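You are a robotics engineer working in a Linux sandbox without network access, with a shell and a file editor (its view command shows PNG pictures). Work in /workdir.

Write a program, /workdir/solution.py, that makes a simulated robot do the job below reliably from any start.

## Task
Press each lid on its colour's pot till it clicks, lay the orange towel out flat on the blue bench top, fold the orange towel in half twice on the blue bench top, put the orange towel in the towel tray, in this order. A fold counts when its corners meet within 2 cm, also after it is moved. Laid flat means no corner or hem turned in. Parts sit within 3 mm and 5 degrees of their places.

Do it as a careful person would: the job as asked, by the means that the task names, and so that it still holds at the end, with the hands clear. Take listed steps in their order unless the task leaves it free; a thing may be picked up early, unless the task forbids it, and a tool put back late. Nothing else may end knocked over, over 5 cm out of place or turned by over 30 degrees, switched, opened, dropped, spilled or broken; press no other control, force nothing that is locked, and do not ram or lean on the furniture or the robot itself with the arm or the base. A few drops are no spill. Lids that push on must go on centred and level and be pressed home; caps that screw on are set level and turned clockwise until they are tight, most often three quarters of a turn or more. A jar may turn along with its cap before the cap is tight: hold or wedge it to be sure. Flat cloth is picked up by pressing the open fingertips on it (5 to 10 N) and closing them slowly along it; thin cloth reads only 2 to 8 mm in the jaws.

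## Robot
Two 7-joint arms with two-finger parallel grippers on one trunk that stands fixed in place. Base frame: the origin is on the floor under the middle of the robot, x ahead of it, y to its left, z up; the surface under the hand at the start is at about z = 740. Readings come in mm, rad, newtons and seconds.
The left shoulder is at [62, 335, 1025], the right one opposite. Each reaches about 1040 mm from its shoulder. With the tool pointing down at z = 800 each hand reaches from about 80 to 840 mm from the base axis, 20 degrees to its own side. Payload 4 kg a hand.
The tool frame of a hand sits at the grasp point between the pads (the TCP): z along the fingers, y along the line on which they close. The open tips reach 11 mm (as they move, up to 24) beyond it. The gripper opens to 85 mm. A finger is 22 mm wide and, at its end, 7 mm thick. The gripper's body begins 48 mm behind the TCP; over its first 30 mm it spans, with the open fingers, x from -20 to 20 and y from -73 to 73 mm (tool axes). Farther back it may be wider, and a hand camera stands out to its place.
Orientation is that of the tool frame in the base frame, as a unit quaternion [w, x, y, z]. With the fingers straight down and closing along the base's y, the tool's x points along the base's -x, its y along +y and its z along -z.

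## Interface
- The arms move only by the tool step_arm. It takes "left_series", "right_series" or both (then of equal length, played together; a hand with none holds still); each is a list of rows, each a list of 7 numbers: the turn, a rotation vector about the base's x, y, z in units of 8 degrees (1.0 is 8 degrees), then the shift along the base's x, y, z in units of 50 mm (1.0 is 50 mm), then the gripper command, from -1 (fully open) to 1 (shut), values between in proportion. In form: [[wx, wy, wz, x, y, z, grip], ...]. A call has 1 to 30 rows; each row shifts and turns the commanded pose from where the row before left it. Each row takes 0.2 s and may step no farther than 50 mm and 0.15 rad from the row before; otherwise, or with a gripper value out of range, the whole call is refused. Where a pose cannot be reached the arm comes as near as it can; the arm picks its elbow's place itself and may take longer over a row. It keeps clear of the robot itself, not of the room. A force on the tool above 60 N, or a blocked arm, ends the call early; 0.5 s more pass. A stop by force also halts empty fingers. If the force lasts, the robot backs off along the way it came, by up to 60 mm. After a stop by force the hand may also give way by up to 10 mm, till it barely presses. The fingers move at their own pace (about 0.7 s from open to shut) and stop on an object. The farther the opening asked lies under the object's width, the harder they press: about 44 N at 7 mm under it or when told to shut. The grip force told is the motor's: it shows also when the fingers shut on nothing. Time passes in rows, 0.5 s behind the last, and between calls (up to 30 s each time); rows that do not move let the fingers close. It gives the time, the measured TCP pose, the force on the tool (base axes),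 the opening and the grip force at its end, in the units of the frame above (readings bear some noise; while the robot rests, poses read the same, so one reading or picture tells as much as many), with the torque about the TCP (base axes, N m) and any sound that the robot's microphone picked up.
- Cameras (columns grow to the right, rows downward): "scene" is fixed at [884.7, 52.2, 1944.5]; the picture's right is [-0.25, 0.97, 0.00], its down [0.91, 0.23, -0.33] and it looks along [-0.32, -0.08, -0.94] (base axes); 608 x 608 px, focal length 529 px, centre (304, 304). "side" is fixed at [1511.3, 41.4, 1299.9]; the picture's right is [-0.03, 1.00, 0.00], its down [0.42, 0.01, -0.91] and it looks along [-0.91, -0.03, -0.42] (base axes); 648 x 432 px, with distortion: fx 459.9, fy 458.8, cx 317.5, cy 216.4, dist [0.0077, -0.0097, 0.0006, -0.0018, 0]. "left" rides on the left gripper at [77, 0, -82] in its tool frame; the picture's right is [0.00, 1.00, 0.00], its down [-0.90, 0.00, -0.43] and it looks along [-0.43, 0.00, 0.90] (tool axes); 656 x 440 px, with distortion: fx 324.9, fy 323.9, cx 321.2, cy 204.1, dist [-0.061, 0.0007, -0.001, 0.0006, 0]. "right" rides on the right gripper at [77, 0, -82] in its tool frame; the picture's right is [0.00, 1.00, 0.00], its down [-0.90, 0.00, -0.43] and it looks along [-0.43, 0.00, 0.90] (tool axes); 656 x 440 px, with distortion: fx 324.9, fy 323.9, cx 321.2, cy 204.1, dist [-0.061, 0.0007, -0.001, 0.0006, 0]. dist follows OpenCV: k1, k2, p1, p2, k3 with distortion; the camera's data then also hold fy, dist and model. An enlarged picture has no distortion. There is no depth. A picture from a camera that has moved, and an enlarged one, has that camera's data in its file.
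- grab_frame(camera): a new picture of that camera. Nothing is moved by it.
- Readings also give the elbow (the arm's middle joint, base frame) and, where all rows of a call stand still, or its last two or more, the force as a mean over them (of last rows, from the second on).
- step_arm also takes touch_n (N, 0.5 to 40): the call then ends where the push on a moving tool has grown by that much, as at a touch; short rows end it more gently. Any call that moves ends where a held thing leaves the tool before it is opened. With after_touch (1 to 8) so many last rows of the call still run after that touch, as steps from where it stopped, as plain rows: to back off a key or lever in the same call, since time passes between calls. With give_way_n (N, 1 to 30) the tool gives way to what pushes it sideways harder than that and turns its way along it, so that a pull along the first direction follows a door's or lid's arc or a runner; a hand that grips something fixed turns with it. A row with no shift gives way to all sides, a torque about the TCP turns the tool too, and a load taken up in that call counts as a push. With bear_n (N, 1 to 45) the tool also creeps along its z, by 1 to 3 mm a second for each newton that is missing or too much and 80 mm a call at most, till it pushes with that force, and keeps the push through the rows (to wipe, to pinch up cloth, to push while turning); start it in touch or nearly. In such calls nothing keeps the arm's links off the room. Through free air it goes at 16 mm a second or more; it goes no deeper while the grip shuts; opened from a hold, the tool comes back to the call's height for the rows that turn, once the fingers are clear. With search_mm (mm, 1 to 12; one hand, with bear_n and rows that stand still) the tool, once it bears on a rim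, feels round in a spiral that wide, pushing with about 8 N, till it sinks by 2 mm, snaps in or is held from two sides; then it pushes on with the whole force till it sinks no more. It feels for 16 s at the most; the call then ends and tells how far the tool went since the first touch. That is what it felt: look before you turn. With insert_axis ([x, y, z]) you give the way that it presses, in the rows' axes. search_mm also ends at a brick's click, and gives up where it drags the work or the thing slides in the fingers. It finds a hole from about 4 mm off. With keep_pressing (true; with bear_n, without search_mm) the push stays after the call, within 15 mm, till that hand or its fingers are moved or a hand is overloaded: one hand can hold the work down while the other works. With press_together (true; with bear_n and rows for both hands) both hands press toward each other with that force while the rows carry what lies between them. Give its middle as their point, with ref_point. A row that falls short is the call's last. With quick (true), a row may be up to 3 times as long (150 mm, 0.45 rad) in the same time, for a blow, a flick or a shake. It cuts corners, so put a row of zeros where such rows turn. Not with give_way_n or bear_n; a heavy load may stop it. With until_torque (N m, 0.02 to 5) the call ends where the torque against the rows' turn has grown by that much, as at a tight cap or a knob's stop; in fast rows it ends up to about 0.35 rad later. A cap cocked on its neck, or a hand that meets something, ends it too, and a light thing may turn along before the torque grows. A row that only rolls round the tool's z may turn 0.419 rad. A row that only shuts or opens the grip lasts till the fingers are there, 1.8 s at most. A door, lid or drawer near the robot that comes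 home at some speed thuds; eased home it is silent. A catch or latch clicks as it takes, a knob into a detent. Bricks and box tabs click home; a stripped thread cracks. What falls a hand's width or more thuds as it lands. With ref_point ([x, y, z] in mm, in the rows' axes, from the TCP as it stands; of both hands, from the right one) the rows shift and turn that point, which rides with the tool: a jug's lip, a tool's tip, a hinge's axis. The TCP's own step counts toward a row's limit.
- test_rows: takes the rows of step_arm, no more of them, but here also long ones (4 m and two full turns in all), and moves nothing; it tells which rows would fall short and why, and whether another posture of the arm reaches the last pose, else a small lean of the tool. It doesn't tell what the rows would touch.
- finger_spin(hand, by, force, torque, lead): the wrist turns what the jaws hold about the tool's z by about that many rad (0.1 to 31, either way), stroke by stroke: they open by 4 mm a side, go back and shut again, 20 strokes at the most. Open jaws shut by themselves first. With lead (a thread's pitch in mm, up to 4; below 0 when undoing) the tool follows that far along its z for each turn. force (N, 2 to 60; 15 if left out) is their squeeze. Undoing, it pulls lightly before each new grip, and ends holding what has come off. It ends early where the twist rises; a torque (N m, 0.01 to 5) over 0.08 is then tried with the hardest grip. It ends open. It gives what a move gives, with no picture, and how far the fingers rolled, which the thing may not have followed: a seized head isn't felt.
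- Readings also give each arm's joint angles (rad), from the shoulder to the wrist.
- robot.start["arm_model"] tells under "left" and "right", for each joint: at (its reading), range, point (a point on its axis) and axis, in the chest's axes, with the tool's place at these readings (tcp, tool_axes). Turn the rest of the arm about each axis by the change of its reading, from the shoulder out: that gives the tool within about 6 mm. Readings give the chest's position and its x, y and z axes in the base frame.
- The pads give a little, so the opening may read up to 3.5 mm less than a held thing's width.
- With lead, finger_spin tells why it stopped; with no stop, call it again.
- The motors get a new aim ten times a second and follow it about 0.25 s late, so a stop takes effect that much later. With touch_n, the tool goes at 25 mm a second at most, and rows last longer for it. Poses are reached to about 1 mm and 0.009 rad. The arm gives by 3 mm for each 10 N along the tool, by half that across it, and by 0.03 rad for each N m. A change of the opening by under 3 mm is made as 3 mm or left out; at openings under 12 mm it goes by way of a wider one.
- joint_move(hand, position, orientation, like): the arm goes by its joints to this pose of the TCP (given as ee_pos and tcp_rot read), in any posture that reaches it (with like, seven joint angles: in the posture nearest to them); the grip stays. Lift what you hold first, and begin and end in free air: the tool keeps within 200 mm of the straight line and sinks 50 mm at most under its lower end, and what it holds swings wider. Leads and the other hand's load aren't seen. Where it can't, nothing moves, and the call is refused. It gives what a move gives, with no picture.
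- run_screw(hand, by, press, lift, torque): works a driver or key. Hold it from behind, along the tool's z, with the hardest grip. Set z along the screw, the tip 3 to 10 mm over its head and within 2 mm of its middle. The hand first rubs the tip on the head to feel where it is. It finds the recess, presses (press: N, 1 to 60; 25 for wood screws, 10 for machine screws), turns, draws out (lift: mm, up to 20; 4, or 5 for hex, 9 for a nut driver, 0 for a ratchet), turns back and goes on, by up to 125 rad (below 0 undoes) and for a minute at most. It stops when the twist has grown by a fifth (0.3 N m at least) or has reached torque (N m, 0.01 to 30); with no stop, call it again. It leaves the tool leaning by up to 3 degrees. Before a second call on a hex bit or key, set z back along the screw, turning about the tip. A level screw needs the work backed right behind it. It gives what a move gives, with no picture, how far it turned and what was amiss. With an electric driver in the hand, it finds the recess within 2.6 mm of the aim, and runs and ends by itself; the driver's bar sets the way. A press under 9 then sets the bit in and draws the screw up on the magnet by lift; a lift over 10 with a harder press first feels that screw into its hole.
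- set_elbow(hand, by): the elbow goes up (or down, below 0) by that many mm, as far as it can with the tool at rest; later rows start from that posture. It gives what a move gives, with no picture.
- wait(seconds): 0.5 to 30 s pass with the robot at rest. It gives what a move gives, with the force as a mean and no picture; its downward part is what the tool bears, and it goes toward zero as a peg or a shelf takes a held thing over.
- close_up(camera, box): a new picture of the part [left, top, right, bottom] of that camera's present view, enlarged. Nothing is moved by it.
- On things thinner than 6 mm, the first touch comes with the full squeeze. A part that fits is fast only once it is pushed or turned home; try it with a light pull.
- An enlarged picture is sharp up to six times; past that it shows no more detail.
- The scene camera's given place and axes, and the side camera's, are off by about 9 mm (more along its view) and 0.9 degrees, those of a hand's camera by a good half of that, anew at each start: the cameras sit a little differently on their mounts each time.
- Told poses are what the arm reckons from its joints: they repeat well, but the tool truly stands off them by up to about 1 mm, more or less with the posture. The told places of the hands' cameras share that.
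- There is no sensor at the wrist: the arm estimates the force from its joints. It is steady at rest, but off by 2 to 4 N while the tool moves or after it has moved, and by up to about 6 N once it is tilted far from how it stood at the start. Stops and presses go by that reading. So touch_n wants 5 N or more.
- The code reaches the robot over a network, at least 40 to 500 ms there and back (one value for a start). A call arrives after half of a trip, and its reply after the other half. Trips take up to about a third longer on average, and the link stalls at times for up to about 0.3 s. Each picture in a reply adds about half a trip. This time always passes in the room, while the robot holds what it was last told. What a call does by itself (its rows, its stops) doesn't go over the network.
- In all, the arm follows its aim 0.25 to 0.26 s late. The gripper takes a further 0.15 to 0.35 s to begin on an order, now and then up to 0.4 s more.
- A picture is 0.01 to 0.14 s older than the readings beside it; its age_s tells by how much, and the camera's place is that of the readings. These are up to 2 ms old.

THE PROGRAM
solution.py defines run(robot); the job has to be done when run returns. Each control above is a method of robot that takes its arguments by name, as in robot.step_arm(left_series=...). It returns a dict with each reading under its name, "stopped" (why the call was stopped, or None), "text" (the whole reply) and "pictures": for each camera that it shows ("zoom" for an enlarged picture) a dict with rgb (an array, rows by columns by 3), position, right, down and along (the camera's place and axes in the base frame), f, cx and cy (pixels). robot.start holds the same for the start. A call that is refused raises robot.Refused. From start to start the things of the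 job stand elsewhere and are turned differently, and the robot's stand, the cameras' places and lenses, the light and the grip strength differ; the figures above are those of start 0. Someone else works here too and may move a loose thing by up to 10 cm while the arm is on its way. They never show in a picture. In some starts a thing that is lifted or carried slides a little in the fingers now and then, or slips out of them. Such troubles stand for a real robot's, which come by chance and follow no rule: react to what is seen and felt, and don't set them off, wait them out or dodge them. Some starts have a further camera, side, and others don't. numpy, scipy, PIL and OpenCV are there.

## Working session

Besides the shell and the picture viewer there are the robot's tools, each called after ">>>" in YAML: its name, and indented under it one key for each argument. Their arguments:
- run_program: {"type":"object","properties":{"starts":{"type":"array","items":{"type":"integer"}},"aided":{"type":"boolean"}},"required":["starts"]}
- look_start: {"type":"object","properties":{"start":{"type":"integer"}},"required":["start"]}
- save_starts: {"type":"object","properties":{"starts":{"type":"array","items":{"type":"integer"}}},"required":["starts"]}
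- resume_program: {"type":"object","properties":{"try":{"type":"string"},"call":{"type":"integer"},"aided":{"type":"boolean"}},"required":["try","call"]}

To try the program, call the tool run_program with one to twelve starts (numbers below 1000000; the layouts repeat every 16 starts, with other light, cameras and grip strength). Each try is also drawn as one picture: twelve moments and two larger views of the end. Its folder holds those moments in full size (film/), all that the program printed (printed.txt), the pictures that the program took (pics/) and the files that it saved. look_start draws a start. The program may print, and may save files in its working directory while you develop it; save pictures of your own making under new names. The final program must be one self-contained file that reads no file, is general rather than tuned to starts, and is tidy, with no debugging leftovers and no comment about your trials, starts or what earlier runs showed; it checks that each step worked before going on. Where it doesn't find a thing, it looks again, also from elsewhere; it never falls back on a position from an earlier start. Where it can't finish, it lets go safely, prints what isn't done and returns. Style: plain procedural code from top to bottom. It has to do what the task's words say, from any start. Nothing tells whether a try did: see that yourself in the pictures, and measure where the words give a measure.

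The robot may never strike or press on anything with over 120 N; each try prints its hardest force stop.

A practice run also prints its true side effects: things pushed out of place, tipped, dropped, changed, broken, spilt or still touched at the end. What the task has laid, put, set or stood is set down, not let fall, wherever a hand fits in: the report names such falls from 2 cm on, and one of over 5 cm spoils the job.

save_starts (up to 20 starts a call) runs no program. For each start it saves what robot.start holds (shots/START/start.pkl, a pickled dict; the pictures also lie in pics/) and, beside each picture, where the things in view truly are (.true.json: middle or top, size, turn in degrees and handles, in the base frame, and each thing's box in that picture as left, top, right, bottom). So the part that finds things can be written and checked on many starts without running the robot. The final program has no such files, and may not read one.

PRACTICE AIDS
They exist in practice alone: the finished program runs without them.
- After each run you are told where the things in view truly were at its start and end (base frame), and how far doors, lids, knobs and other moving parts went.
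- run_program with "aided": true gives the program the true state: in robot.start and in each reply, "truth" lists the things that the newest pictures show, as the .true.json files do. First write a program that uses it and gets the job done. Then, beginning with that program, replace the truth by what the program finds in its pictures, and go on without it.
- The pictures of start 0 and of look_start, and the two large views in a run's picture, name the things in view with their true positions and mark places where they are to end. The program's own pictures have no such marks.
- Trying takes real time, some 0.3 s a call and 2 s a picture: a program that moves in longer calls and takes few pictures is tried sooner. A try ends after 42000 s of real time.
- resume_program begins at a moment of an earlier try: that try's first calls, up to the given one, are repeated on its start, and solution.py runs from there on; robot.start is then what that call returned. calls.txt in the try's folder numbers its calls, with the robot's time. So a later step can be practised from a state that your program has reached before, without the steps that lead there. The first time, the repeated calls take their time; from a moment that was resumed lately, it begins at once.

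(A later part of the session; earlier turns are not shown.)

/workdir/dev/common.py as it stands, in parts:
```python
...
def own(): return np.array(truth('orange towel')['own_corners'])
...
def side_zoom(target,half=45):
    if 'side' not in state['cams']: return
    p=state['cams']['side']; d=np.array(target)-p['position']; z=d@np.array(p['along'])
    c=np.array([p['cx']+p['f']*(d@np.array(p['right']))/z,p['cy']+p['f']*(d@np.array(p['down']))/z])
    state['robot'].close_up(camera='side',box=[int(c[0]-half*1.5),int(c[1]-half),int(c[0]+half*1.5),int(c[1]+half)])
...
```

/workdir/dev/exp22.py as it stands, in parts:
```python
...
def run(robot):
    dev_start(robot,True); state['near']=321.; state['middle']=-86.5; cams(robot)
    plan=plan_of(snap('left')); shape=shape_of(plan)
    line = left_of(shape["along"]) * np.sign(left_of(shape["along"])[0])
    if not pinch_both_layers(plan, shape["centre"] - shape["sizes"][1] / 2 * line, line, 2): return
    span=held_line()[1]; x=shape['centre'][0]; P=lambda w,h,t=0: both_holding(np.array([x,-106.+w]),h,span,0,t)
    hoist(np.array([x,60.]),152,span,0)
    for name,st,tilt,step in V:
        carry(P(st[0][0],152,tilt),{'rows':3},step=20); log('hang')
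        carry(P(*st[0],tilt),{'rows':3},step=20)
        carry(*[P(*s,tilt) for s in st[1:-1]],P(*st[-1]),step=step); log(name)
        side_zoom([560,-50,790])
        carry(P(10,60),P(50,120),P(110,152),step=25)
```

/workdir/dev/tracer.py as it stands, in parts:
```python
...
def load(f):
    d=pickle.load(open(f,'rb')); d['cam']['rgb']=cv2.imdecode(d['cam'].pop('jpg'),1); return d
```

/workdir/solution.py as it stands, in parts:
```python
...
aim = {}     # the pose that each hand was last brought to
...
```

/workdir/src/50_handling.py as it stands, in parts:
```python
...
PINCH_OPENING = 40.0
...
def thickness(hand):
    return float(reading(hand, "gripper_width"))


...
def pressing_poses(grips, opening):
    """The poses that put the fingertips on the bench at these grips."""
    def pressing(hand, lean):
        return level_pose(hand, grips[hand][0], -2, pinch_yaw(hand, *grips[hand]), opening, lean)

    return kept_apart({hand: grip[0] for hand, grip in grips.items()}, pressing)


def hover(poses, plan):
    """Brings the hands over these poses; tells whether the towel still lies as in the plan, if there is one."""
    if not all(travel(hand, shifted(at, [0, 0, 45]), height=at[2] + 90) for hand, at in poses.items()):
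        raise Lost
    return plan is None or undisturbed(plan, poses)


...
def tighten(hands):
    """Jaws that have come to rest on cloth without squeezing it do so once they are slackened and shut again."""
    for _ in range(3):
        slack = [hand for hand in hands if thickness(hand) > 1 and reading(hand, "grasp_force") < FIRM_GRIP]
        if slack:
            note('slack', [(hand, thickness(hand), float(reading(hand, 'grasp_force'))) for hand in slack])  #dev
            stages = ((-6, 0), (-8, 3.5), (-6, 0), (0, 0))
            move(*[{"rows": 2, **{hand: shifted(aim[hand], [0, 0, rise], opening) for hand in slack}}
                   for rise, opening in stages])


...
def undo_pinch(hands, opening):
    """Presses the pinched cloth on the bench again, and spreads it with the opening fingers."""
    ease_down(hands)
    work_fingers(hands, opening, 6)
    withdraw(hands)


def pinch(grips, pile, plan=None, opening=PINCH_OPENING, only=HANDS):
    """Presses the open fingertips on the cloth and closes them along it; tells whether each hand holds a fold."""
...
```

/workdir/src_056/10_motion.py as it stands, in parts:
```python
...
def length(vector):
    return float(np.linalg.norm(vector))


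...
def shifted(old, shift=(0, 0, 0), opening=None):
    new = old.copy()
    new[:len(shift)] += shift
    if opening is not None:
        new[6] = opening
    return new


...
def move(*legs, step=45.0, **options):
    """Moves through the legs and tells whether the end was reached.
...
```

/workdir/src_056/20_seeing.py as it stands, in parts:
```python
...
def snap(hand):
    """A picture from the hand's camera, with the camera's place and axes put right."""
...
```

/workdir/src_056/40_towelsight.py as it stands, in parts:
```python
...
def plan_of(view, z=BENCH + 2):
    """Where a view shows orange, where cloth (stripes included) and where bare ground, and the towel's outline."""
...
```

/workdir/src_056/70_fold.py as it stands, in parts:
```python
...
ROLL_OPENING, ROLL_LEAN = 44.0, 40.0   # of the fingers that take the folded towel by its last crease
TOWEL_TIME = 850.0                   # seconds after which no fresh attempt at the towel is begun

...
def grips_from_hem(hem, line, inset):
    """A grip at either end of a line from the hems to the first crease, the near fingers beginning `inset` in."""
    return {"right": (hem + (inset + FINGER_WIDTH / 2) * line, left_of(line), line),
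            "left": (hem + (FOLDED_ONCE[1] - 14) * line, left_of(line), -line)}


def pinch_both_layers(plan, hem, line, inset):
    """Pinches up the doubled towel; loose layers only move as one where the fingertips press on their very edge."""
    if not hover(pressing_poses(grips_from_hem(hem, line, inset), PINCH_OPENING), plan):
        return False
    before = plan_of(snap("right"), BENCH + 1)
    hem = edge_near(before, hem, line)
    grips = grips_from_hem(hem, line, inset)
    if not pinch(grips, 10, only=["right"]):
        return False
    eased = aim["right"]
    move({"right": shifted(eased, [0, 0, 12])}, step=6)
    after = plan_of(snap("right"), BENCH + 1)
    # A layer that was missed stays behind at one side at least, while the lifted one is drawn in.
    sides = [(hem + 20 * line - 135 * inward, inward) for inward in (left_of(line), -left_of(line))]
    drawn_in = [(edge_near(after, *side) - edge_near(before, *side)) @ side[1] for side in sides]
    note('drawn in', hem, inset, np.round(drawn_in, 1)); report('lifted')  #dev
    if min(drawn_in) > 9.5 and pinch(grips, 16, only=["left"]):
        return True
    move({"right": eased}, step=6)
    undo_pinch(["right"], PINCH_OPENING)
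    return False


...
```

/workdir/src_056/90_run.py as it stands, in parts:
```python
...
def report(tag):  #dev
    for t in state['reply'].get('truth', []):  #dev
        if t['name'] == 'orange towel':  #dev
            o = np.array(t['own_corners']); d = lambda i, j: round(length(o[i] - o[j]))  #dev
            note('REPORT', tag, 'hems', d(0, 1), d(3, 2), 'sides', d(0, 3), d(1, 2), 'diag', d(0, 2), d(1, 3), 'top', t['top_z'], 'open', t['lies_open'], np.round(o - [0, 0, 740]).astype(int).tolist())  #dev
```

```bash
cd /workdir && sed -n 28,100p runs/057_start105/trace.txt | cut -c1-200; cat dev/pk.py dev/zs.py
```

```text
14 step touch_down<pinch<pinch_both_layers right=2 t=438.7 real=16
     r [369.0, -88.1, 777.7] F=[-0.6, 2.1, -2.6] w=40.0 g=0.0 q=[0.8, 0.6, 0.1, 2.2, 0.3, 0.3, -1.1]
15 step touch_down<pinch<pinch_both_layers right=4 touch=6 t=440.3 real=21
     r [369.1, -87.3, 766.2] F=[0.4, 2.2, -0.1] w=40.3 g=0.9 q=[0.8, 0.6, 0.1, 2.2, 0.3, 0.2, -1.1]
     !! stopped in row 4 (right hand): the force on the tool changed by as much as was asked; the commanded pose now lies on the row's line, as far along as the tool got
16 step work_fingers<pinch<pinch_both_layers right=10 bear_=9 t=447.9 real=75
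     r [370.3, -86.8, 767.2] F=[-2.2, 1.8, 8.8] w=4.0 g=5.3 q=[0.8, 0.6, 0.1, 2.2, 0.3, 0.2, -1.1]
     towel [[347, -218, 741], [349, 42, 741], [346, 45, 743], [346, -210, 742]] open=0.48 top=765.0
17 step ease_up<pinch<pinch_both_layers right=6 t=449.7 real=87
     r [369.8, -87.7, 776.1] F=[0.2, 2.7, -3.2] w=2.5 g=32.2 q=[0.8, 0.6, 0.1, 2.2, 0.3, 0.3, -1.1]
     towel [[347, -220, 741], [346, 38, 741], [344, 41, 743], [346, -212, 742]] open=0.48 top=773.0
## pinched right [372. -88.] w 2.5 g 32.2 lean 10 twist -180
18 step pinch_both_layers right=2 t=450.6 real=92
     r [370.1, -87.2, 788.0] F=[-0.7, 3.0, -3.9] w=2.5 g=31.4 q=[0.8, 0.6, 0.0, 2.2, 0.3, 0.3, -1.0]
     towel [[344, -217, 741], [344, 34, 741], [341, 37, 743], [343, -208, 742]] open=0.47 top=783.0
19 step snap<pinch_both_layers right=1 t=451.4 real=97
     r [370.1, -87.3, 787.8] F=[-0.9, 2.9, -4.0] w=2.5 g=31.8 q=[0.8, 0.6, 0.0, 2.2, 0.3, 0.3, -1.0]
     towel [[344, -217, 741], [344, 34, 741], [341, 37, 743], [343, -209, 742]] open=0.47 top=782.0
20 grab snap<pinch_both_layers camer=right
## drawn in [359.35674561 -87.9390226 ] 2 [17.7 19.7]
## REPORT lifted hems 251 246 sides 8 5 diag 254 243 top 782.0 open 0.47 [[344, -217, 1], [344, 34, 1], [341, 37, 3], [343, -209, 2]]
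21 step cross<travel left_=3 t=452.9 real=107
     l [559.3, -88.5, 809.0] F=[0.5, 0.4, 2.5] w=40.3 g=0.0 q=[0.7, 1.0, 0.0, 0.9, -0.0, 1.2, -0.7]
     towel [[344, -217, 741], [344, 34, 741], [341, 37, 743], [343, -209, 742]] open=0.47 top=783.0
22 step touch_down<pinch<pinch_both_layers left_=2 t=453.9 real=113
     l [557.0, -86.5, 779.1] F=[0.6, -0.4, 1.4] w=40.3 g=0.1 q=[0.7, 1.1, 0.0, 1.0, -0.0, 1.1, -0.7]
     towel [[344, -217, 741], [344, 34, 741], [341, 37, 743], [343, -209, 742]] open=0.47 top=782.0
23 step touch_down<pinch<pinch_both_layers left_=4 touch=6 t=455.5 real=124
     l [559.1, -87.3, 764.5] F=[-0.6, -1.6, 2.0] w=40.3 g=0.0 q=[0.7, 1.1, 0.0, 1.0, -0.0, 1.1, -0.7]
     !! stopped in row 4 (left hand): the force on the tool changed by as much as was asked; the commanded pose now lies on the row's line, as far along as the tool got
24 step work_fingers<pinch<pinch_both_layers left_=10 bear_=9 t=463.1 real=194
     l [560.0, -87.5, 765.9] F=[-0.5, 0.2, 8.8] w=4.3 g=7.3 q=[0.7, 1.1, 0.0, 1.0, -0.0, 1.1, -0.7]
     towel [[352, -219, 741], [353, 36, 741], [351, 39, 743], [351, -211, 743]] open=0.44 top=781.0
25 step ease_up<pinch<pinch_both_layers left_=6 t=464.9 real=209
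     l [558.9, -87.3, 773.8] F=[-0.2, 0.2, 0.2] w=4.3 g=7.6 q=[0.7, 1.1, 0.0, 1.0, -0.0, 1.1, -0.7]
     towel [[352, -218, 741], [353, 36, 741], [351, 39, 743], [351, -211, 743]] open=0.44 top=782.0
## slack [('left', 4.3, 7.6)]
26 step tighten<ease_up<pinch left_=8 t=467.1 real=223
     l [558.9, -87.3, 773.2] F=[-0.8, -1.1, 0.7] w=4.3 g=7.7 q=[0.7, 1.1, 0.0, 1.0, -0.0, 1.1, -0.7]
## slack [('left', 4.3, 7.7)]
27 step tighten<ease_up<pinch left_=8 t=469.3 real=238
     l [558.8, -87.1, 773.3] F=[-0.6, -1.0, 0.3] w=4.3 g=8.0 q=[0.7, 1.1, 0.0, 1.0, -0.0, 1.1, -0.7]
## slack [('left', 4.3, 8.0)]
28 step tighten<ease_up<pinch left_=8 t=471.5 real=250
     l [558.8, -87.1, 773.3] F=[-0.2, -0.9, 0.9] w=4.3 g=7.3 q=[0.7, 1.1, 0.0, 1.0, -0.0, 1.1, -0.7]
## pinched left [558. -87.] w 4.3 g 7.3 lean 0 twist 0
29 step carry<hoist left_=2 right=2 t=472.5 real=256
     l [559.0, -87.7, 793.8] F=[0.1, -0.4, 0.0] w=4.3 g=7.4 q=[0.7, 1.0, 0.0, 1.0, -0.0, 1.1, -0.7]
     r [370.2, -87.6, 808.3] F=[-1.1, 3.2, -4.5] w=2.5 g=32.1 q=[0.8, 0.5, 0.0, 2.1, 0.3, 0.4, -1.0]
     towel [[349, -211, 741], [350, 30, 741], [348, 32, 743], [348, -203, 743]] open=0.42 top=800.0
30 step carry<hoist left_=10 right=10 t=475.1 real=276
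     l [556.9, 60.2, 916.6] F=[-0.7, -1.2, 0.2] w=4.3 g=8.4 q=[0.5, 0.7, 0.0, 1.2, -0.0, 1.2, -0.5]
     r [367.6, 60.2, 916.9] F=[1.3, 0.6, -2.3] w=2.5 g=31.9 q=[1.0, 0.5, -0.1, 1.6, 0.2, 0.9, -1.1]
     towel [[355, 59, 745], [360, 66, 746], [360, 73, 760], [358, 53, 774]] open=0.08 top=908.0
31 step carry left_=8 right=8 t=477.3 real=292
     l [557.4, 76.9, 914.8] F=[0.0, -1.2, -0.3] w=4.3 g=7.7 q=[0.5, 0.7, 0.0, 1.3, -0.0, 1.2, -0.5]
     r [372.3, 62.9, 918.0] F=[0.8, 0.7, -2.1] w=2.5 g=31.7 q=[0.1, 0.5, -0.7, 2.0, -0.4, 0.4, -0.3]
     towel [[399, 55, 741], [404, 71, 742], [352, 86, 768], [362, 78, 771]] open=0.12 top=908.0
## LOG hang h 158 trail [1, -22, -6, 9] rel [23, 0, 16, 31] z [31, 1, 2, 28] x [362, 399, 404, 352] most 62
32 step carry left_=4 right=4 t=478.7 real=303
     l [556.2, 77.3, 897.3] F=[-0.8, 0.2, 1.2] w=4.3 g=7.4 q=[0.5, 0.7, 0.0, 1.3, -0.0, 1.1, -0.5]
     r [371.6, 63.3, 899.2] F=[-0.9, 1.1, -2.7] w=2.5 g=31.9 q=[0.1, 0.6, -0.7, 2.0, -0.4, 0.3, -0.3]
     towel [[399, 54, 741], [404, 72, 741], [352, 104, 751], [365, 86, 753]] open=0.13 top=890.0
33 step carry left_=18 right=18 t=483.1 real=333
     l [556.2, -106.2, 784.2] F=[-0.4, 0.2, 1.4] w=4.3 g=7.7 q=[0.7, 1.1, 0.0, 0.9, -0.0, 1.1, -0.7]
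     r [368.9, -105.4, 785.4] F=[-0.5, 1.9, -1.7] w=2.5 g=31.7 q=[0.9, 0.6, 0.2, 2.2, -0.0, 0.3, -0.7]
     towel [[417, 26, 741], [423, 42, 741], [356, 26, 749], [354, -8, 751]] open=0.28 top=776.0
## LOG A drag30 h 22 trail [97, 131, 147, 131] rel [-34, 0, 16, 0] z [11, 1, 1, 9] x [354, 417, 423, 356] most 86
34 clos side_zoom camer=side box=[235, 204, 370, 294]
35 step carry left_=8 right=8 t=485.5 real=348
     l [556.4, 4.5, 916.5] F=[0.2, -0.6, -0.1] w=4.3 g=7.1 q=[0.6, 0.8, 0.0, 1.1, -0.0, 1.3, -0.6]
     r [367.4, 4.9, 917.5] F=[-0.5, 1.5, -3.5] w=2.5 g=32.3 q=[1.1, 0.4, 0.3, 1.8, 0.0, 0.8, -0.9]
     towel [[421, 15, 741], [438, 78, 741], [361, 20, 760], [366, 7, 773]] open=0.12 top=909.0
"""pk.py RUN cols width n n n...: sheet of stored shots"""
import sys,cv2,numpy as np
sys.path.insert(0,'/workdir/dev')
from tracer import load
cols,W=int(sys.argv[2]),int(sys.argv[3]); ims=[]
for n in sys.argv[4:]:
    run=sys.argv[1]
    if ':' in n: run,n=n.split(':')
    d=load(f'/workdir/runs/{run}/shot_{int(n):03d}.pkl'); im=cv2.resize(d['cam']['rgb'][...,::-1],(W,int(W*.67)),interpolation=cv2.INTER_AREA)
    im=np.ascontiguousarray(im); cv2.putText(im,f"{n} {d['camera']} {'<'.join(d['who'][:3])}",(4,16),0,.45,(0,255,255),1); ims.append(im)
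while len(ims)%cols: ims.append(ims[0]*0)
cv2.imwrite('/workdir/v/a.png',np.vstack([np.hstack(ims[i:i+cols]) for i in range(0,len(ims),cols)]))
"""zs.py RUN pattern cols width: sheet of a try's pictures"""
import sys,glob,cv2,numpy as np
fs=sorted(glob.glob(f'/workdir/runs/{sys.argv[1]}/pics/*{sys.argv[2]}*.png')); cols=int(sys.argv[3]); W=int(sys.argv[4])
if len(sys.argv)>5: fs=eval('fs['+sys.argv[5]+']')
ims=[]
for f in fs:
    im=cv2.imread(f); H=int(W*0.67); im=cv2.resize(im,(W,H),interpolation=cv2.INTER_AREA); cv2.putText(im,f.split('/')[-1],(4,16),0,.5,(0,255,255),2); ims.append(im)
while len(ims)%cols: ims.append(ims[0]*0)
cv2.imwrite('/workdir/v/a.png',np.vstack([np.hstack(ims[i:i+cols]) for i in range(0,len(ims),cols)])); print(len(fs))
```

```bash
cd /workdir && for r in 050 052 054 055; do echo == $r; grep -h -A0 "## \(pinched\|drawn\|REPORT\|LOG\|REL\)" runs/${r}_start105/trace.txt | head -22 | cut -c1-190; done
```

```text
== 050
## pinched right [372. -88.] w 2.9 g 31.7 lean 10 twist -180
--
## drawn in [359.3614706  -87.92173149] 2 [19.8 18.9]
## REPORT lifted hems 248 243 sides 8 5 diag 251 240 top 783.0 open 0.47 [[344, -214, 1], [345, 34, 1], [342, 37, 3], [343, -206, 2]]
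--
## pinched left [558. -88.] w 4.3 g 7.4 lean 0 twist 0
--
## REPORT hanging hems 19 35 sides 15 15 diag 25 27 top 907.0 open 0.09 [[348, 55, 24], [361, 69, 23], [351, 80, 23], [352, 48, 37]]
--
## REPORT laid hems 5 21 sides 19 5 diag 3 23 top 778.0 open 0.24 [[350, 19, 3], [354, 22, 3], [349, 21, 5], [349, 0, 2]]
--
## REPORT released hems 5 20 sides 18 6 diag 4 22 top 764.0 open 0.26 [[351, 20, 3], [355, 23, 3], [350, 22, 6], [349, 2, 2]]
--
## REPORT overview hems 5 20 sides 18 6 diag 4 22 top 764.0 open 0.26 [[351, 20, 3], [355, 23, 3], [350, 22, 6], [349, 2, 2]]
--
## pinched right [ 368. -117.] w 2.5 g 28.5 lean 10 twist -180
## pinched left [ 552. -111.] w 3.6 g 30.4 lean 0 twist 0
--
## REPORT overview hems 5 14 sides 18 11 diag 7 22 top 762.0 open 0.26 [[353, 24, 3], [357, 27, 4], [350, 19, 7], [351, 6, 2]]
--
## pinched right [ 367. -116.] w 2.2 g 31.7 lean 10 twist 180
## pinched left [ 551. -113.] w 3.6 g 31.8 lean 0 twist 0
== 052
## pinched right [372. -88.] w 2.9 g 31.7 lean 10 twist -180
--
## drawn in [359.3614706  -87.92173149] 2 [19.8 18.9]
## REPORT lifted hems 248 243 sides 8 5 diag 251 240 top 783.0 open 0.47 [[344, -214, 1], [345, 34, 1], [342, 37, 3], [343, -206, 2]]
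--
## pinched left [558. -88.] w 4.0 g 9.0 lean 0 twist 0
--
## REPORT hanging hems 18 30 sides 15 11 diag 21 25 top 907.0 open 0.09 [[348, 53, 24], [360, 66, 23], [352, 74, 23], [353, 47, 37]]
--
## REPORT laid hems 5 19 sides 18 7 diag 3 21 top 778.0 open 0.24 [[351, 20, 3], [356, 22, 3], [349, 21, 5], [350, 2, 2]]
--
## REPORT released hems 6 19 sides 17 8 diag 4 21 top 763.0 open 0.26 [[351, 19, 3], [356, 22, 3], [349, 21, 6], [349, 2, 2]]
--
## REPORT overview hems 6 19 sides 17 8 diag 4 21 top 763.0 open 0.26 [[351, 19, 3], [356, 22, 3], [349, 21, 6], [349, 2, 2]]
--
## REPORT down hems 5 19 sides 18 7 diag 3 21 top 760.0 open 0.26 [[351, 20, 3], [356, 22, 3], [350, 21, 6], [349, 2, 2]]
--
## pinched right [ 366. -127.] w 2.5 g 31.9 lean 11 twist 180
## pinched left [ 552. -121.] w 4.0 g 32.2 lean 4 twist 0
## REPORT eased hems 4 16 sides 18 9 diag 6 21 top 770.0 open 0.24 [[351, 27, 3], [355, 29, 3], [348, 24, 7], [349, 9, 2]]
--
## REPORT overview hems 4 8 sides 17 22 diag 18 20 top 761.0 open 0.27 [[353, 36, 4], [357, 38, 4], [343, 21, 6], [350, 19, 2]]
== 054
## REPORT drawn hems 296 292 sides 8 5 diag 300 288 top 752.0 open 0.51 [[365, -244, 1], [360, 52, 1], [359, 56, 3], [364, -236, 3]]
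--
## pinched right [372. -88.] w 2.5 g 32.2 lean 10 twist -180
--
## drawn in [359.3614706  -87.92173149] 2 [17.3 13.8]
## REPORT lifted hems 265 254 sides 13 5 diag 266 253 top 779.0 open 0.48 [[353, -225, 1], [352, 40, 1], [348, 41, 3], [349, -213, 1]]
--
## REPORT overview hems 285 273 sides 15 4 diag 287 271 top 756.0 open 0.51 [[358, -236, 1], [355, 49, 1], [352, 51, 3], [354, -222, 1]]
--
## pinched right [368. -91.] w 4.0 g 7.0 lean 10 twist -180
--
## drawn in [352.70503227 -90.89167411] 4 [19.7 10.6]
## REPORT lifted hems 246 235 sides 14 5 diag 249 232 top 782.0 open 0.47 [[335, -211, 1], [349, 35, 1], [346, 38, 3], [334, -197, 1]]
--
## REPORT overview hems 265 256 sides 12 4 diag 268 254 top 762.0 open 0.49 [[335, -219, 1], [351, 46, 1], [349, 49, 3], [334, -207, 2]]
--
## pinched right [362. -82.] w 4.0 g 31.6 lean 10 twist -180
--
## drawn in [349.19291226 -81.59165096] 2 [18.3 15.8]
## REPORT lifted hems 222 214 sides 11 5 diag 225 211 top 789.0 open 0.45 [[322, -194, 1], [343, 27, 1], [340, 30, 3], [323, -183, 2]]
--
## pinched left [548. -95.] w 3.6 g 31.8 lean 0 twist 0
== 055
## pinched right [372. -88.] w 3.2 g 5.2 lean 10 twist 180
--
## drawn in [359.3614706  -87.92173149] 2 [18.8 18. ]
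## REPORT lifted hems 249 244 sides 8 4 diag 252 241 top 783.0 open 0.46 [[343, -214, 1], [344, 35, 1], [342, 38, 3], [343, -206, 2]]
--
## pinched left [558. -88.] w 4.3 g 6.8 lean 0 twist 0
--
## LOG hang h 159 trail [-1, 6, 9, 10] rel [-7, 0, 3, 4] z [34, 16, 16, 33] x [354, 350, 354, 344] most 21
--
## LOG A drag30 h 22 trail [109, 131, 135, 129] rel [-22, 0, 4, -2] z [2, 3, 3, 6] x [350, 353, 355, 350] most 26
--
## LOG hang h 158 trail [3, 9, 14, 15] rel [-6, 0, 5, 6] z [32, 9, 11, 28] x [352, 353, 357, 347] most 24
--
## LOG B drag0 h 22 trail [105, 136, 138, 130] rel [-31, 0, 2, -6] z [5, 4, 4, 8] x [351, 354, 358, 351] most 34
--
## LOG hang h 158 trail [-6, -18, -13, 12] rel [12, 0, 5, 30] z [31, 1, 2, 25] x [366, 395, 401, 350] most 61
--
## LOG C h 22 trail [110, 109, 114, 115] rel [1, 0, 5, 6] z [9, 1, 2, 1] x [368, 396, 402, 345] most 57
--
## LOG hang h 159 trail [-7, -8, -4, 5] rel [1, 0, 4, 13] z [30, 1, 2, 24] x [361, 410, 416, 355] most 65
--
## LOG D h 22 trail [113, 107, 112, 121] rel [6, 0, 5, 14] z [6, 1, 2, 1] x [368, 409, 415, 346] most 70
```

```bash
cd /workdir && python3 - <<'E'
p='src/50_handling.py'; s=open(p).read()
s=s.replace('''            stages = ((-6, 0), (-8, 3.5), (-6, 0), (0, 0))
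            move(*[{"rows": 2, **{hand: shifted(aim[hand], [0, 0, rise], opening) for hand in slack}}
                   for rise, opening in stages])
''','''            move(*[{"rows": rows, **{hand: shifted(aim[hand], [0, 0, rise], part * (thickness(hand) + 3)) for hand in slack}}
                   for rise, part, rows in ((-8, 0, 2), (-9, 1, 2), (-8, 0, 4), (0, 0, 2))])
''')
open(p,'w').write(s)
p='src/70_fold.py'; s=open(p).read()
s=s.replace('''    if not hover(pressing_poses(grips_from_hem(hem, line, inset), PINCH_OPENING), plan):''','''    if not hover(pressing_poses(grips_from_hem(hem, line, inset), WIDE_OPENING), plan):''')
s=s.replace('''pinch(grips, 10, only=["right"])''','''pinch(grips, 10, opening=WIDE_OPENING, only=["right"])''')
s=s.replace('''pinch(grips, 16, only=["left"])''','''pinch(grips, 16, opening=WIDE_OPENING, only=["left"])''')
s=s.replace('''undo_pinch(["right"], PINCH_OPENING)''','''undo_pinch(["right"], WIDE_OPENING)''')
s=s.replace('''TOWEL_TIME = 850.0 ''','''WIDE_OPENING = 58.0                  # takes up two layers\nTOWEL_TIME = 850.0 ''')
open(p,'w').write(s)
p='dev/exp22.py'; s=open(p).read()
s=s.replace("        side_zoom([560,-50,790])","        side_zoom([560,-50,790])\n        o=own()\n        if max(length(p-q) for p in o for q in o)>50: return")
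s=s.replace("    plan=plan_of(snap('left')); shape","    plan=plan_of(snap('left')); report('start'); shape")
open(p,'w').write(s)
E
python3 build.py dev/common.py dev/exp22.py
```

```text
1689 lines
```

>>> resume_program:
  try: "038_start105"
  call: 248
  aided: true

```text
start 105: the program ran to its end; ended at 535 s after 58 calls; force stops 0; side effects: cu towel is still touched; picture: runs/058_start105/film.png
truly, at the start (base frame, mm): red pot lid middle [569.0, -550.0, 746.0], turned 15.0 degrees; yellow pot lid middle [754.0, -382.0, 746.0], turned 174.0 degrees; green pot lid middle [707.0, -514.0, 746.0], turned -136.0 degrees; purple pot lid middle [472.0, -515.0, 746.0], turned 153.0 degrees; orange towel middle [623.0, -16.0, 758.0], its own corners [[634.0, -37.0, 741.0], [691.0, -107.0, 758.0], [699.0, -28.0, 741.0], [551.0, 97.0, 741.0]], 29% lying open; blue bench top top [680.0, -100.0, 740.0], turned -90.0 degrees; tray top [592.0, 329.0, 744.0], turned -95.0 degrees
truly, at the end (base frame, mm): red pot lid middle [406.0, -400.0, 783.0], turned 26.0 degrees; yellow pot lid middle [482.0, -400.0, 783.0], turned 169.0 degrees; green pot lid middle [558.0, -400.0, 783.0], turned -128.0 degrees; purple pot lid middle [634.0, -400.0, 783.0], turned 171.0 degrees; orange towel middle [483.0, -55.0, 756.0], its own corners [[412.0, 0.0, 742.0], [422.0, 11.0, 741.0], [353.0, 8.0, 742.0], [367.0, -53.0, 743.0]], 24% lying open; blue bench top top [680.0, -100.0, 740.0], turned -90.0 degrees; tray top [592.0, 329.0, 744.0], turned -95.0 degrees; towel tray middle [592.0, 329.0, 757.0], turned -95.0 degrees
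```

```bash
cd /workdir; grep -h "## " runs/058_start105/trace.txt | cut -c1-200;  grep -h "real=" runs/058_start105/trace.txt | tail -1
```

```text
## REPORT start hems 294 292 sides 8 6 diag 300 286 top 752.0 open 0.5 [[364, -238, 1], [362, 56, 1], [361, 62, 3], [362, -230, 3]]
## shape [464. -88.] -90 [292.1 208. ] [3.4 0.4] [1.5 0.2 3.  6.5] 1.3
## undisturbed [np.float64(1.0), np.float64(1.0)]
## slack [('right', 2.9, 9.6)]
## pinched right [372. -88.] w 2.9 g 31.8 lean 10 twist -180
## drawn in [359.3614706  -87.92173149] 2 [28.5 25.6]
## REPORT lifted hems 236 219 sides 10 9 diag 229 226 top 790.0 open 0.46 [[344, -205, 1], [340, 31, 1], [335, 24, 3], [343, -195, 2]]
## slack [('left', 4.3, 4.3)]
## pinched left [558. -88.] w 3.2 g 29.1 lean 0 twist 0
## LOG hang h 158 trail [5, 8, 8, 13] rel [-3, 0, 0, 5] z [45, 22, 24, 48] x [360, 363, 360, 354] most 28
## LOG A drag30 h 22 trail [95, 127, 131, 111] rel [-32, 0, 4, -16] z [6, 2, 4, 10] x [361, 368, 364, 355] most 36
## LOG hang h 158 trail [6, 9, 11, 11] rel [-3, 0, 2, 2] z [45, 19, 20, 46] x [361, 363, 363, 354] most 29
## LOG B drag0 h 22 trail [95, 128, 134, 114] rel [-33, 0, 6, -14] z [2, 1, 2, 5] x [360, 368, 367, 354] most 40
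## LOG hang h 159 trail [11, 16, 18, 12] rel [-5, 0, 2, -4] z [45, 18, 18, 45] x [363, 366, 367, 353] most 31
## LOG C h 22 trail [93, 127, 135, 112] rel [-34, 0, 8, -15] z [3, 2, 2, 3] x [360, 366, 368, 353] most 43
## LOG hang h 158 trail [10, 24, 24, 14] rel [-14, 0, 0, -10] z [45, 16, 15, 44] x [364, 369, 372, 352] most 37
## LOG D h 21 trail [87, 125, 129, 113] rel [-38, 0, 4, -12] z [3, 2, 3, 4] x [360, 367, 371, 354] most 43
## LOG hang h 158 trail [10, 24, 22, 14] rel [-14, 0, -2, -10] z [45, 13, 10, 44] x [366, 373, 378, 351] most 44
## LOG G h 22 trail [71, 112, 116, 101] rel [-41, 0, 4, -11] z [2, 3, 3, 5] x [358, 369, 376, 353] most 48
## LOG hang h 160 trail [3, -22, -9, 23] rel [25, 0, 13, 45] z [45, 3, 1, 51] x [368, 413, 422, 346] most 96
## LOG C45 h 22 trail [53, 106, 117, 114] rel [-53, 0, 11, 8] z [3, 2, 1, 2] x [367, 412, 422, 353] most 84
57 step carry left_=18 right=18 t=535.2 real=510
```

```bash
cd /workdir && for r in 050 052 054 055 057 058; do grep -B1 "## drawn in" runs/${r}_start105/trace.txt | grep grab | awk -v r=$r '{print r,$1}'; done; python3 - <<'E'
import sys,cv2,numpy as np,re
sys.path.insert(0,'/workdir/dev')
from tracer import load
ims=[]
for r in ['050','054','055','057','058']:
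    L=open(f'/workdir/runs/{r}_start105/trace.txt').read().split('\n')
    for i,l in enumerate(L):
        if l.startswith('## drawn in'):
            n=int(L[i-1].split()[0]); d=load(f'/workdir/runs/{r}_start105/shot_{n:03d}.pkl'); im=d['cam']['rgb'][...,::-1]
            c=im[215:395,231:411]; c=cv2.resize(c,(400,400),interpolation=cv2.INTER_CUBIC); c=np.ascontiguousarray(c); cv2.putText(c,f"{r}:{n} w={d['state']['right_gripper_width']}",(4,20),0,.6,(0,255,255),2); ims.append(c)
while len(ims)%4: ims.append(ims[0]*0)
cv2.imwrite('/workdir/v/a.png',np.vstack([np.hstack(ims[i:i+4]) for i in range(0,len(ims),4)]))
E
```

```text
050 20
052 20
054 28
054 54
054 80
055 20
057 20
058 21
```

View /workdir/v/a.png

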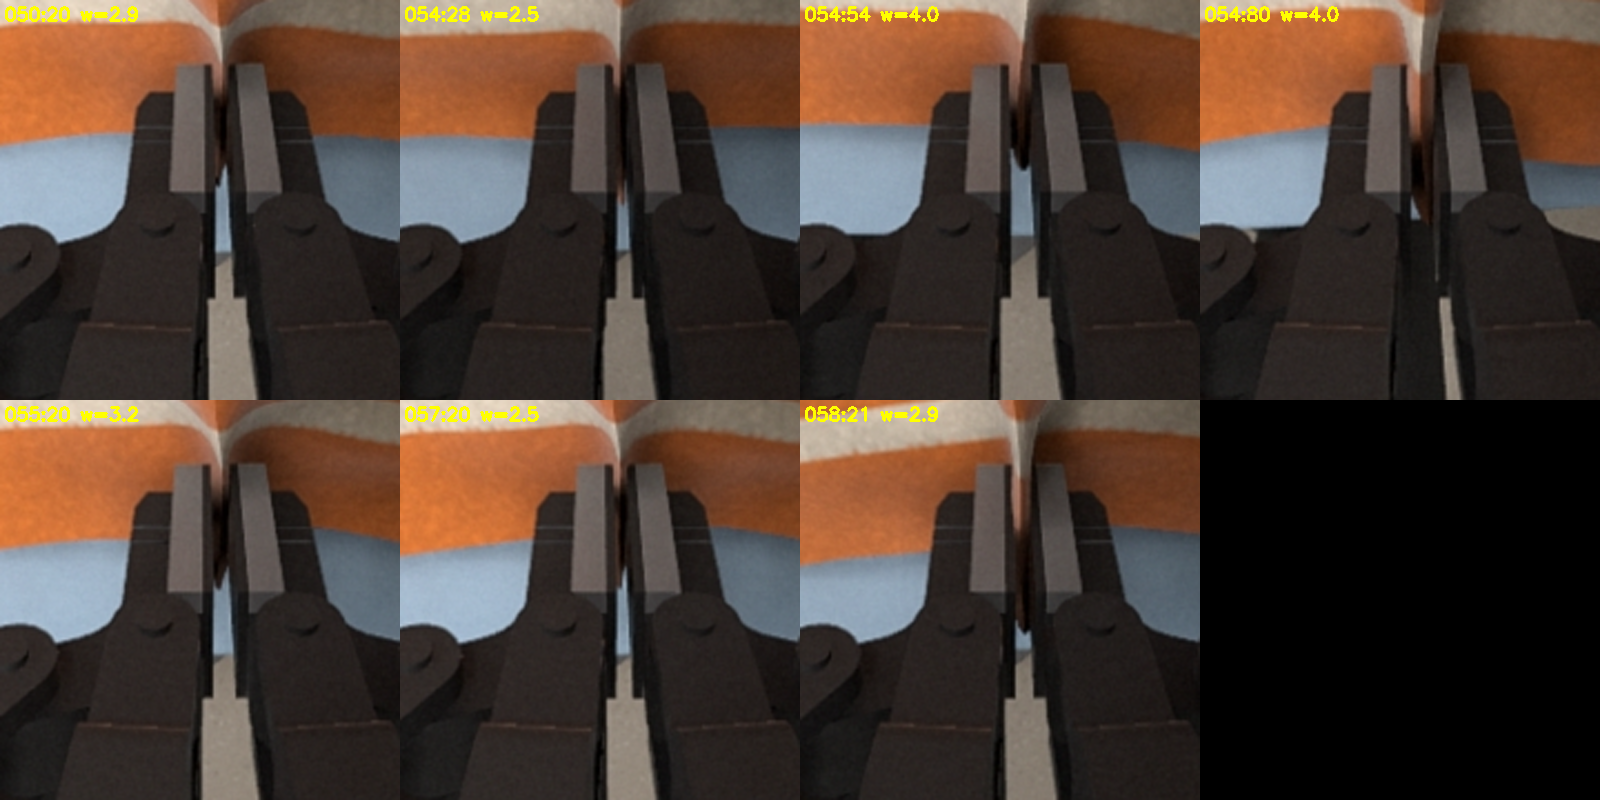

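```bash
cd /workdir && for r in 039 040 041 042 043 044 045 046 047 048 049 051 053; do echo == $r; grep -h "## " runs/${r}_start105/trace.txt | grep -v "undist\|shape\|## tray" | head -14 | cut -c4-175; done; ls runs/040_start105
```

```text
== 039
hem [360.         -88.49164606] [[364.0, -238.0, 741.0], [362.0, 56.0, 741.0], [361.0, 62.0, 743.0], [362.0, -230.0, 743.0]]
MOVED down [[0, 0, 0], [0, 0, 0], [0, 0, 0], [0, 0, 0]] top 752.0 [(85.3, 0.1), (40.0, 0.1)] [362.3 -88.1 743.6]
MOVED pushed [[0, 3, 0], [1, -3, 0], [0, -5, 0], [0, 2, -1]] top 758.0 [(85.3, 0.2), (40.3, 0.4)] [376.9 -88.7 743.7]
MOVED shut [[0, 6, 0], [-1, -15, 0], [-2, -20, 0], [-1, 15, -2]] top 765.0 [(85.3, 0.0), (2.2, 32.3)] [383.3 -89.2 743.7]
pinched right [360. -88.] w 2.2 g 31.7 lean 20 twist 180
MOVED eased [[0, 6, 0], [-1, -15, 0], [-2, -20, 0], [-1, 16, -1]] top 770.0 [(85.3, 0.0), (2.2, 31.7)] [384.6 -88.2 756.1]
MOVED lifted [[-1, 6, 0], [-1, -15, 0], [-6, -39, 0], [-2, 35, -2]] top 809.0 [(85.3, 0.0), (2.2, 31.5)] [384.5 -87.8 795. ]
== 040
MOVED pushed [[1, 8, 0], [3, -8, 0], [2, -10, 0], [2, 8, -1]] top 759.0 [(85.3, 0.0), (40.3, 0.6)] [401.9 -87.7 745.9]
MOVED off [[1, 3, 0], [2, -1, 0], [2, -2, 0], [1, 3, 0]] top 753.0 [(85.3, 0.1), (40.0, 0.0)] [402.4 -88.5 789.2]
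hem now [366.         -88.07677328]
MOVED down [[1, 3, 0], [2, -1, 0], [2, -2, 0], [1, 3, 0]] top 752.0 [(85.3, 0.0), (40.3, 0.1)] [378.6 -88.  745.6]
MOVED shut [[-8, 20, 0], [-3, -12, 0], [-4, -15, 0], [-7, 20, -1]] top 763.0 [(85.3, 0.1), (4.3, 31.8)] [380.9 -87.1 744.9]
pinched right [366. -88.] w 4.0 g 32.0 lean 20 twist -180
MOVED eased [[-8, 20, 0], [-4, -14, 0], [-5, -18, 0], [-7, 20, 0]] top 770.0 [(85.3, 0.1), (4.0, 32.0)] [381.  -88.  754.2]
MOVED lifted [[-19, 39, 0], [-17, -38, 0], [-18, -41, 0], [-17, 38, -1]] top 809.0 [(85.3, 0.1), (4.0, 31.8)] [380.5 -88.6 795.6]
== 041
MOVED down [[-10, 16, 0], [-2, -5, 0], [-2, -6, 0], [-9, 15, -1]] top 761.0 [(85.3, 0.0), (43.2, 5.2)] [383.4 -85.7 742.1]
MOVED shut [[-15, 25, 0], [-8, -14, 0], [-8, -14, 0], [-14, 25, -1]] top 764.0 [(85.3, 0.2), (44.3, 14.4)] [384.7 -84.5 736.8]
pinched right [360. -88.] w 4.7 g 11.6 lean 15 twist -180
MOVED eased [[-16, 28, 0], [-10, -17, 0], [-11, -19, 0], [-14, 28, -1]] top 765.0 [(85.3, 0.0), (4.7, 11.6)] [384.4 -87.3 745. ]
MOVED lifted [[-24, 36, 0], [-17, -30, 0], [-19, -32, 0], [-22, 36, -1]] top 794.0 [(85.3, 0.0), (4.0, 31.6)] [383.8 -87.5 778.4]
== 042
VAR 20 2 0 8
MOVED down [[0, 0, 0], [0, 0, 0], [0, -1, 0], [0, 0, 0]] top 752.0 [(85.3, 0.1), (40.3, 0.1)] [372.8 -88.5 745.4]
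MOVED shut [[-11, 18, 0], [-8, -13, 0], [-10, -15, 0], [-9, 18, -1]] top 761.0 [(85.3, 0.1), (4.3, 32.0)] [374.3 -88.  745.2]
pinched right [360. -88.] w 4.3 g 31.3 lean 20 twist 180
MOVED eased [[-11, 19, 0], [-9, -15, 0], [-10, -17, 0], [-9, 18, 0]] top 768.0 [(85.3, 0.1), (4.3, 31.3)] [374.8 -88.4 755.1]
== 043
VAR 20 9 0 8
MOVED down [[0, 0, 0], [0, 0, 0], [0, -1, 0], [0, 0, 0]] top 752.0 [(85.3, 0.1), (40.3, 0.2)] [380.1 -88.6 746.2]
MOVED shut [[-14, 16, 0], [-6, -7, 0], [-14, -21, 0], [-12, 16, -1]] top 761.0 [(85.3, 0.1), (4.0, 8.2)] [382.  -88.8 745.4]
pinched right [360. -88.] w 2.9 g 3.9 lean 20 twist -180
MOVED eased [[-14, 16, 0], [-6, -5, 0], [-14, -20, 0], [-13, 16, -1]] top 770.0 [(85.3, 0.1), (2.9, 3.9)] [382.  -88.2 755.7]
== 044
VAR 12 2 0 8
MOVED down [[0, 0, 0], [0, 1, 0], [0, 0, 0], [0, 0, 0]] top 753.0 [(85.3, 0.1), (40.3, 0.2)] [374.1 -88.2 744.5]
MOVED shut [[-15, 20, 0], [-13, -14, 0], [-15, -17, 0], [-14, 20, -1]] top 766.0 [(85.3, 0.1), (4.7, 6.8)] [375.3 -87.8 744.2]
pinched right [360. -88.] w 4.3 g 5.1 lean 12 twist -180
MOVED eased [[-15, 19, 0], [-15, -19, 0], [-17, -21, 0], [-14, 18, 0]] top 773.0 [(85.3, 0.0), (4.3, 5.1)] [374.7 -89.2 753.4]
== 045
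VAR 28 5 5 8
MOVED down [[0, 0, 0], [0, 0, 0], [0, 0, 0], [0, 0, 0]] top 752.0 [(85.3, 0.0), (40.3, 0.2)] [374.3 -83.2 747.7]
MOVED shut [[-12, 19, 0], [-9, -13, 0], [-10, -16, 0], [-11, 19, -1]] top 764.0 [(85.3, 0.1), (4.7, 6.0)] [377.8 -84.2 747.5]
pinched right [360. -84.] w 2.5 g 31.3 lean 28 twist -180
MOVED eased [[-15, 22, 0], [-8, -10, 0], [-9, -13, 0], [-14, 21, -1]] top 772.0 [(85.3, 0.1), (2.5, 31.3)] [376.8 -83.6 757.3]
== 046
hem [359.3614706  -87.92173149] 2
pinched right [372. -88.] w 2.9 g 31.7 lean 10 twist -180
pinched left [558. -88.] w 3.6 g 31.9 lean 0 twist 0
REPORT overview hems 287 281 sides 8 3 diag 289 279 top 751.0 open 0.5 [[360, -234, 1], [363, 53, 1], [361, 55, 3], [359, -226, 3]]
hem [359.39411693 -88.90235212] 4
pinched right [374. -89.] w 3.6 g 32.1 lean 10 twist 180
pinched left [558. -90.] w 3.6 g 31.6 lean 0 twist 0
REPORT hanging hems 14 23 sides 15 6 diag 19 19 top 907.0 open 0.08 [[361, 124, 17], [367, 136, 19], [370, 141, 19], [371, 120, 28]]
REPORT laid hems 5 26 sides 19 4 diag 7 23 top 777.0 open 0.24 [[360, 21, 4], [364, 24, 4], [364, 27, 6], [357, 2, 3]]
REPORT released hems 5 27 sides 20 5 diag 7 23 top 761.0 open 0.26 [[360, 19, 4], [365, 21, 4], [364, 25, 6], [357, -1, 3]]
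REPORT overview hems 5 27 sides 20 5 diag 7 23 top 761.0 open 0.26 [[360, 19, 4], [365, 21, 4], [364, 25, 6], [357, -1, 3]]
STAGE fold2
pinched right [ 376. -116.] w 4.0 g 31.4 lean 10 twist -180
pinched left [ 560. -116.] w 3.6 g 31.7 lean 0 twist 0
== 047
pinched right [373. -88.] w 2.5 g 31.3 lean 10 twist -180
pinched left [558. -88.] w 4.7 g 7.2 lean 0 twist 0
MOVED eased [[-1, 15, 0], [8, -5, 0], [2, -16, 0], [0, 15, 0]] top 767.0 [(4.7, 7.2), (2.5, 31.3)] [375.9 -88.2 751.9]
LOG hang h 152 y 130 trail [-2, -94, 12, 2] z [27, 1, 1, 17] x [376, 427, 447, 367] most 114
LOG V1 h 134 y 130 trail [-12, -97, 12, 1] z [9, 1, 1, 1] x [379, 426, 447, 367] most 114
LOG V1 h 122 y 84 trail [27, -54, 58, 46] z [9, 1, 1, 1] x [378, 427, 447, 362] most 119
LOG V1 h 108 y 39 trail [25, -10, 103, 73] z [9, 1, 1, 1] x [361, 427, 447, 363] most 116
LOG V1 h 89 y -12 trail [60, 33, 153, 93] z [11, 1, 1, 1] x [358, 424, 451, 358] most 132
LOG V1 h 30 y -56 trail [95, 72, 189, 131] z [13, 1, 1, 4] x [358, 422, 460, 363] most 139
LOG V1 h 22 y -95 trail [97, 76, 191, 132] z [13, 1, 1, 8] x [361, 424, 462, 362] most 138
LOG V1 h 22 y -180 trail [99, 78, 192, 132] z [12, 1, 1, 9] x [362, 425, 463, 362] most 138
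LOG V1 h 10 y -221 trail [100, 79, 194, 133] z [12, 1, 1, 10] x [360, 424, 461, 361] most 138
LOG hang h 154 y -200 trail [11, -70, 52, 11] z [20, 1, 1, 33] x [369, 473, 439, 365] most 139
LOG V4 h 134 y -199 trail [6, -71, 53, 6] z [1, 1, 1, 13] x [371, 472, 438, 369] most 129
== 048
pinched right [372. -84.] w 2.5 g 31.8 lean 20 twist 180
pinched left [558. -84.] w 4.7 g 6.9 lean 0 twist 0
MOVED eased [[-1, 19, 0], [7, -3, 0], [2, -11, 0], [-1, 18, 0]] top 770.0 [(4.7, 6.9), (2.5, 31.8)] [374.7 -83.9 754.8]
pinched right [374. -84.] w 4.0 g 32.3 lean 20 twist 180
pinched left [558. -84.] w 6.1 g 11.8 lean 0 twist 0
MOVED eased [[-6, 19, 0], [-1, -13, 0], [1, -10, 0], [-5, 19, 0]] top 773.0 [(6.1, 11.8), (4.0, 32.3)] [376.6 -83.9 755.7]
LOG hang h 153 y 120 trail [1, 8, 6, 9] rel [-8, -1, -3, 0] z [31, 16, 20, 20] x [359, 358, 365, 361] most 17
LOG P1 h 141 y 120 trail [4, 12, 10, 12] rel [-8, 0, -2, 0] z [19, 4, 8, 8] x [359, 357, 365, 360] most 17
LOG P1 h 112 y 60 trail [33, 57, 59, 63] rel [-30, -6, -4, 0] z [8, 1, 1, 1] x [358, 359, 364, 359] most 31
LOG P1 h 104 y 20 trail [47, 71, 73, 77] rel [-30, -6, -4, 0] z [7, 1, 2, 3] x [357, 359, 364, 359] most 30
LOG P1 h 94 y -20 trail [58, 82, 84, 89] rel [-31, -7, -5, 0] z [8, 3, 3, 4] x [358, 361, 366, 361] most 31
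LOG P1 h 64 y -50 trail [86, 107, 109, 114] rel [-28, -7, -5, 0] z [4, 4, 4, 6] x [355, 360, 364, 360] most 29
LOG P1 h 33 y -73 trail [102, 123, 125, 129] rel [-27, -6, -4, 0] z [4, 4, 4, 6] x [355, 359, 363, 359] most 27
LOG P1 h 23 y -80 trail [107, 128, 130, 134] rel [-27, -6, -4, 0] z [4, 4, 4, 6] x [354, 358, 363, 359] most 28
== 049
pinched right [372. -88.] w 2.9 g 31.7 lean 10 twist -180
REPORT overview hems 279 275 sides 7 4 diag 282 272 top 757.0 open 0.49 [[349, -228, 1], [350, 51, 1], [348, 54, 3], [348, -221, 3]]
LOST
== 051
pinched right [372. -88.] w 3.6 g 3.1 lean 10 twist 180
drawn in [359.35195483 -87.92543946] 2 [17.8 17.9]
REPORT lifted hems 250 246 sides 7 5 diag 253 243 top 783.0 open 0.47 [[344, -214, 1], [346, 36, 1], [343, 39, 3], [343, -207, 3]]
pinched left [558. -87.] w 4.7 g 5.2 lean 0 twist 0
REPORT hanging hems 18 26 sides 19 8 diag 20 27 top 907.0 open 0.08 [[357, 66, 13], [359, 84, 12], [355, 85, 19], [368, 64, 28]]
REPORT laid hems 6 18 sides 19 11 diag 5 25 top 777.0 open 0.24 [[352, 22, 3], [356, 27, 2], [348, 20, 6], [351, 3, 1]]
REPORT released hems 7 18 sides 19 11 diag 5 25 top 764.0 open 0.26 [[353, 24, 3], [358, 29, 3], [350, 22, 6], [351, 5, 1]]
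REPORT overview hems 7 18 sides 19 11 diag 5 25 top 764.0 open 0.26 [[353, 24, 3], [358, 29, 3], [350, 22, 6], [351, 5, 1]]
STAGE fold2
LOST
== 053
calls.txt
film.png
printed.txt
shot_008.pkl
shot_010.pkl
shot_011.pkl
shot_017.pkl
shot_018.pkl
solution.py
trace.txt
```

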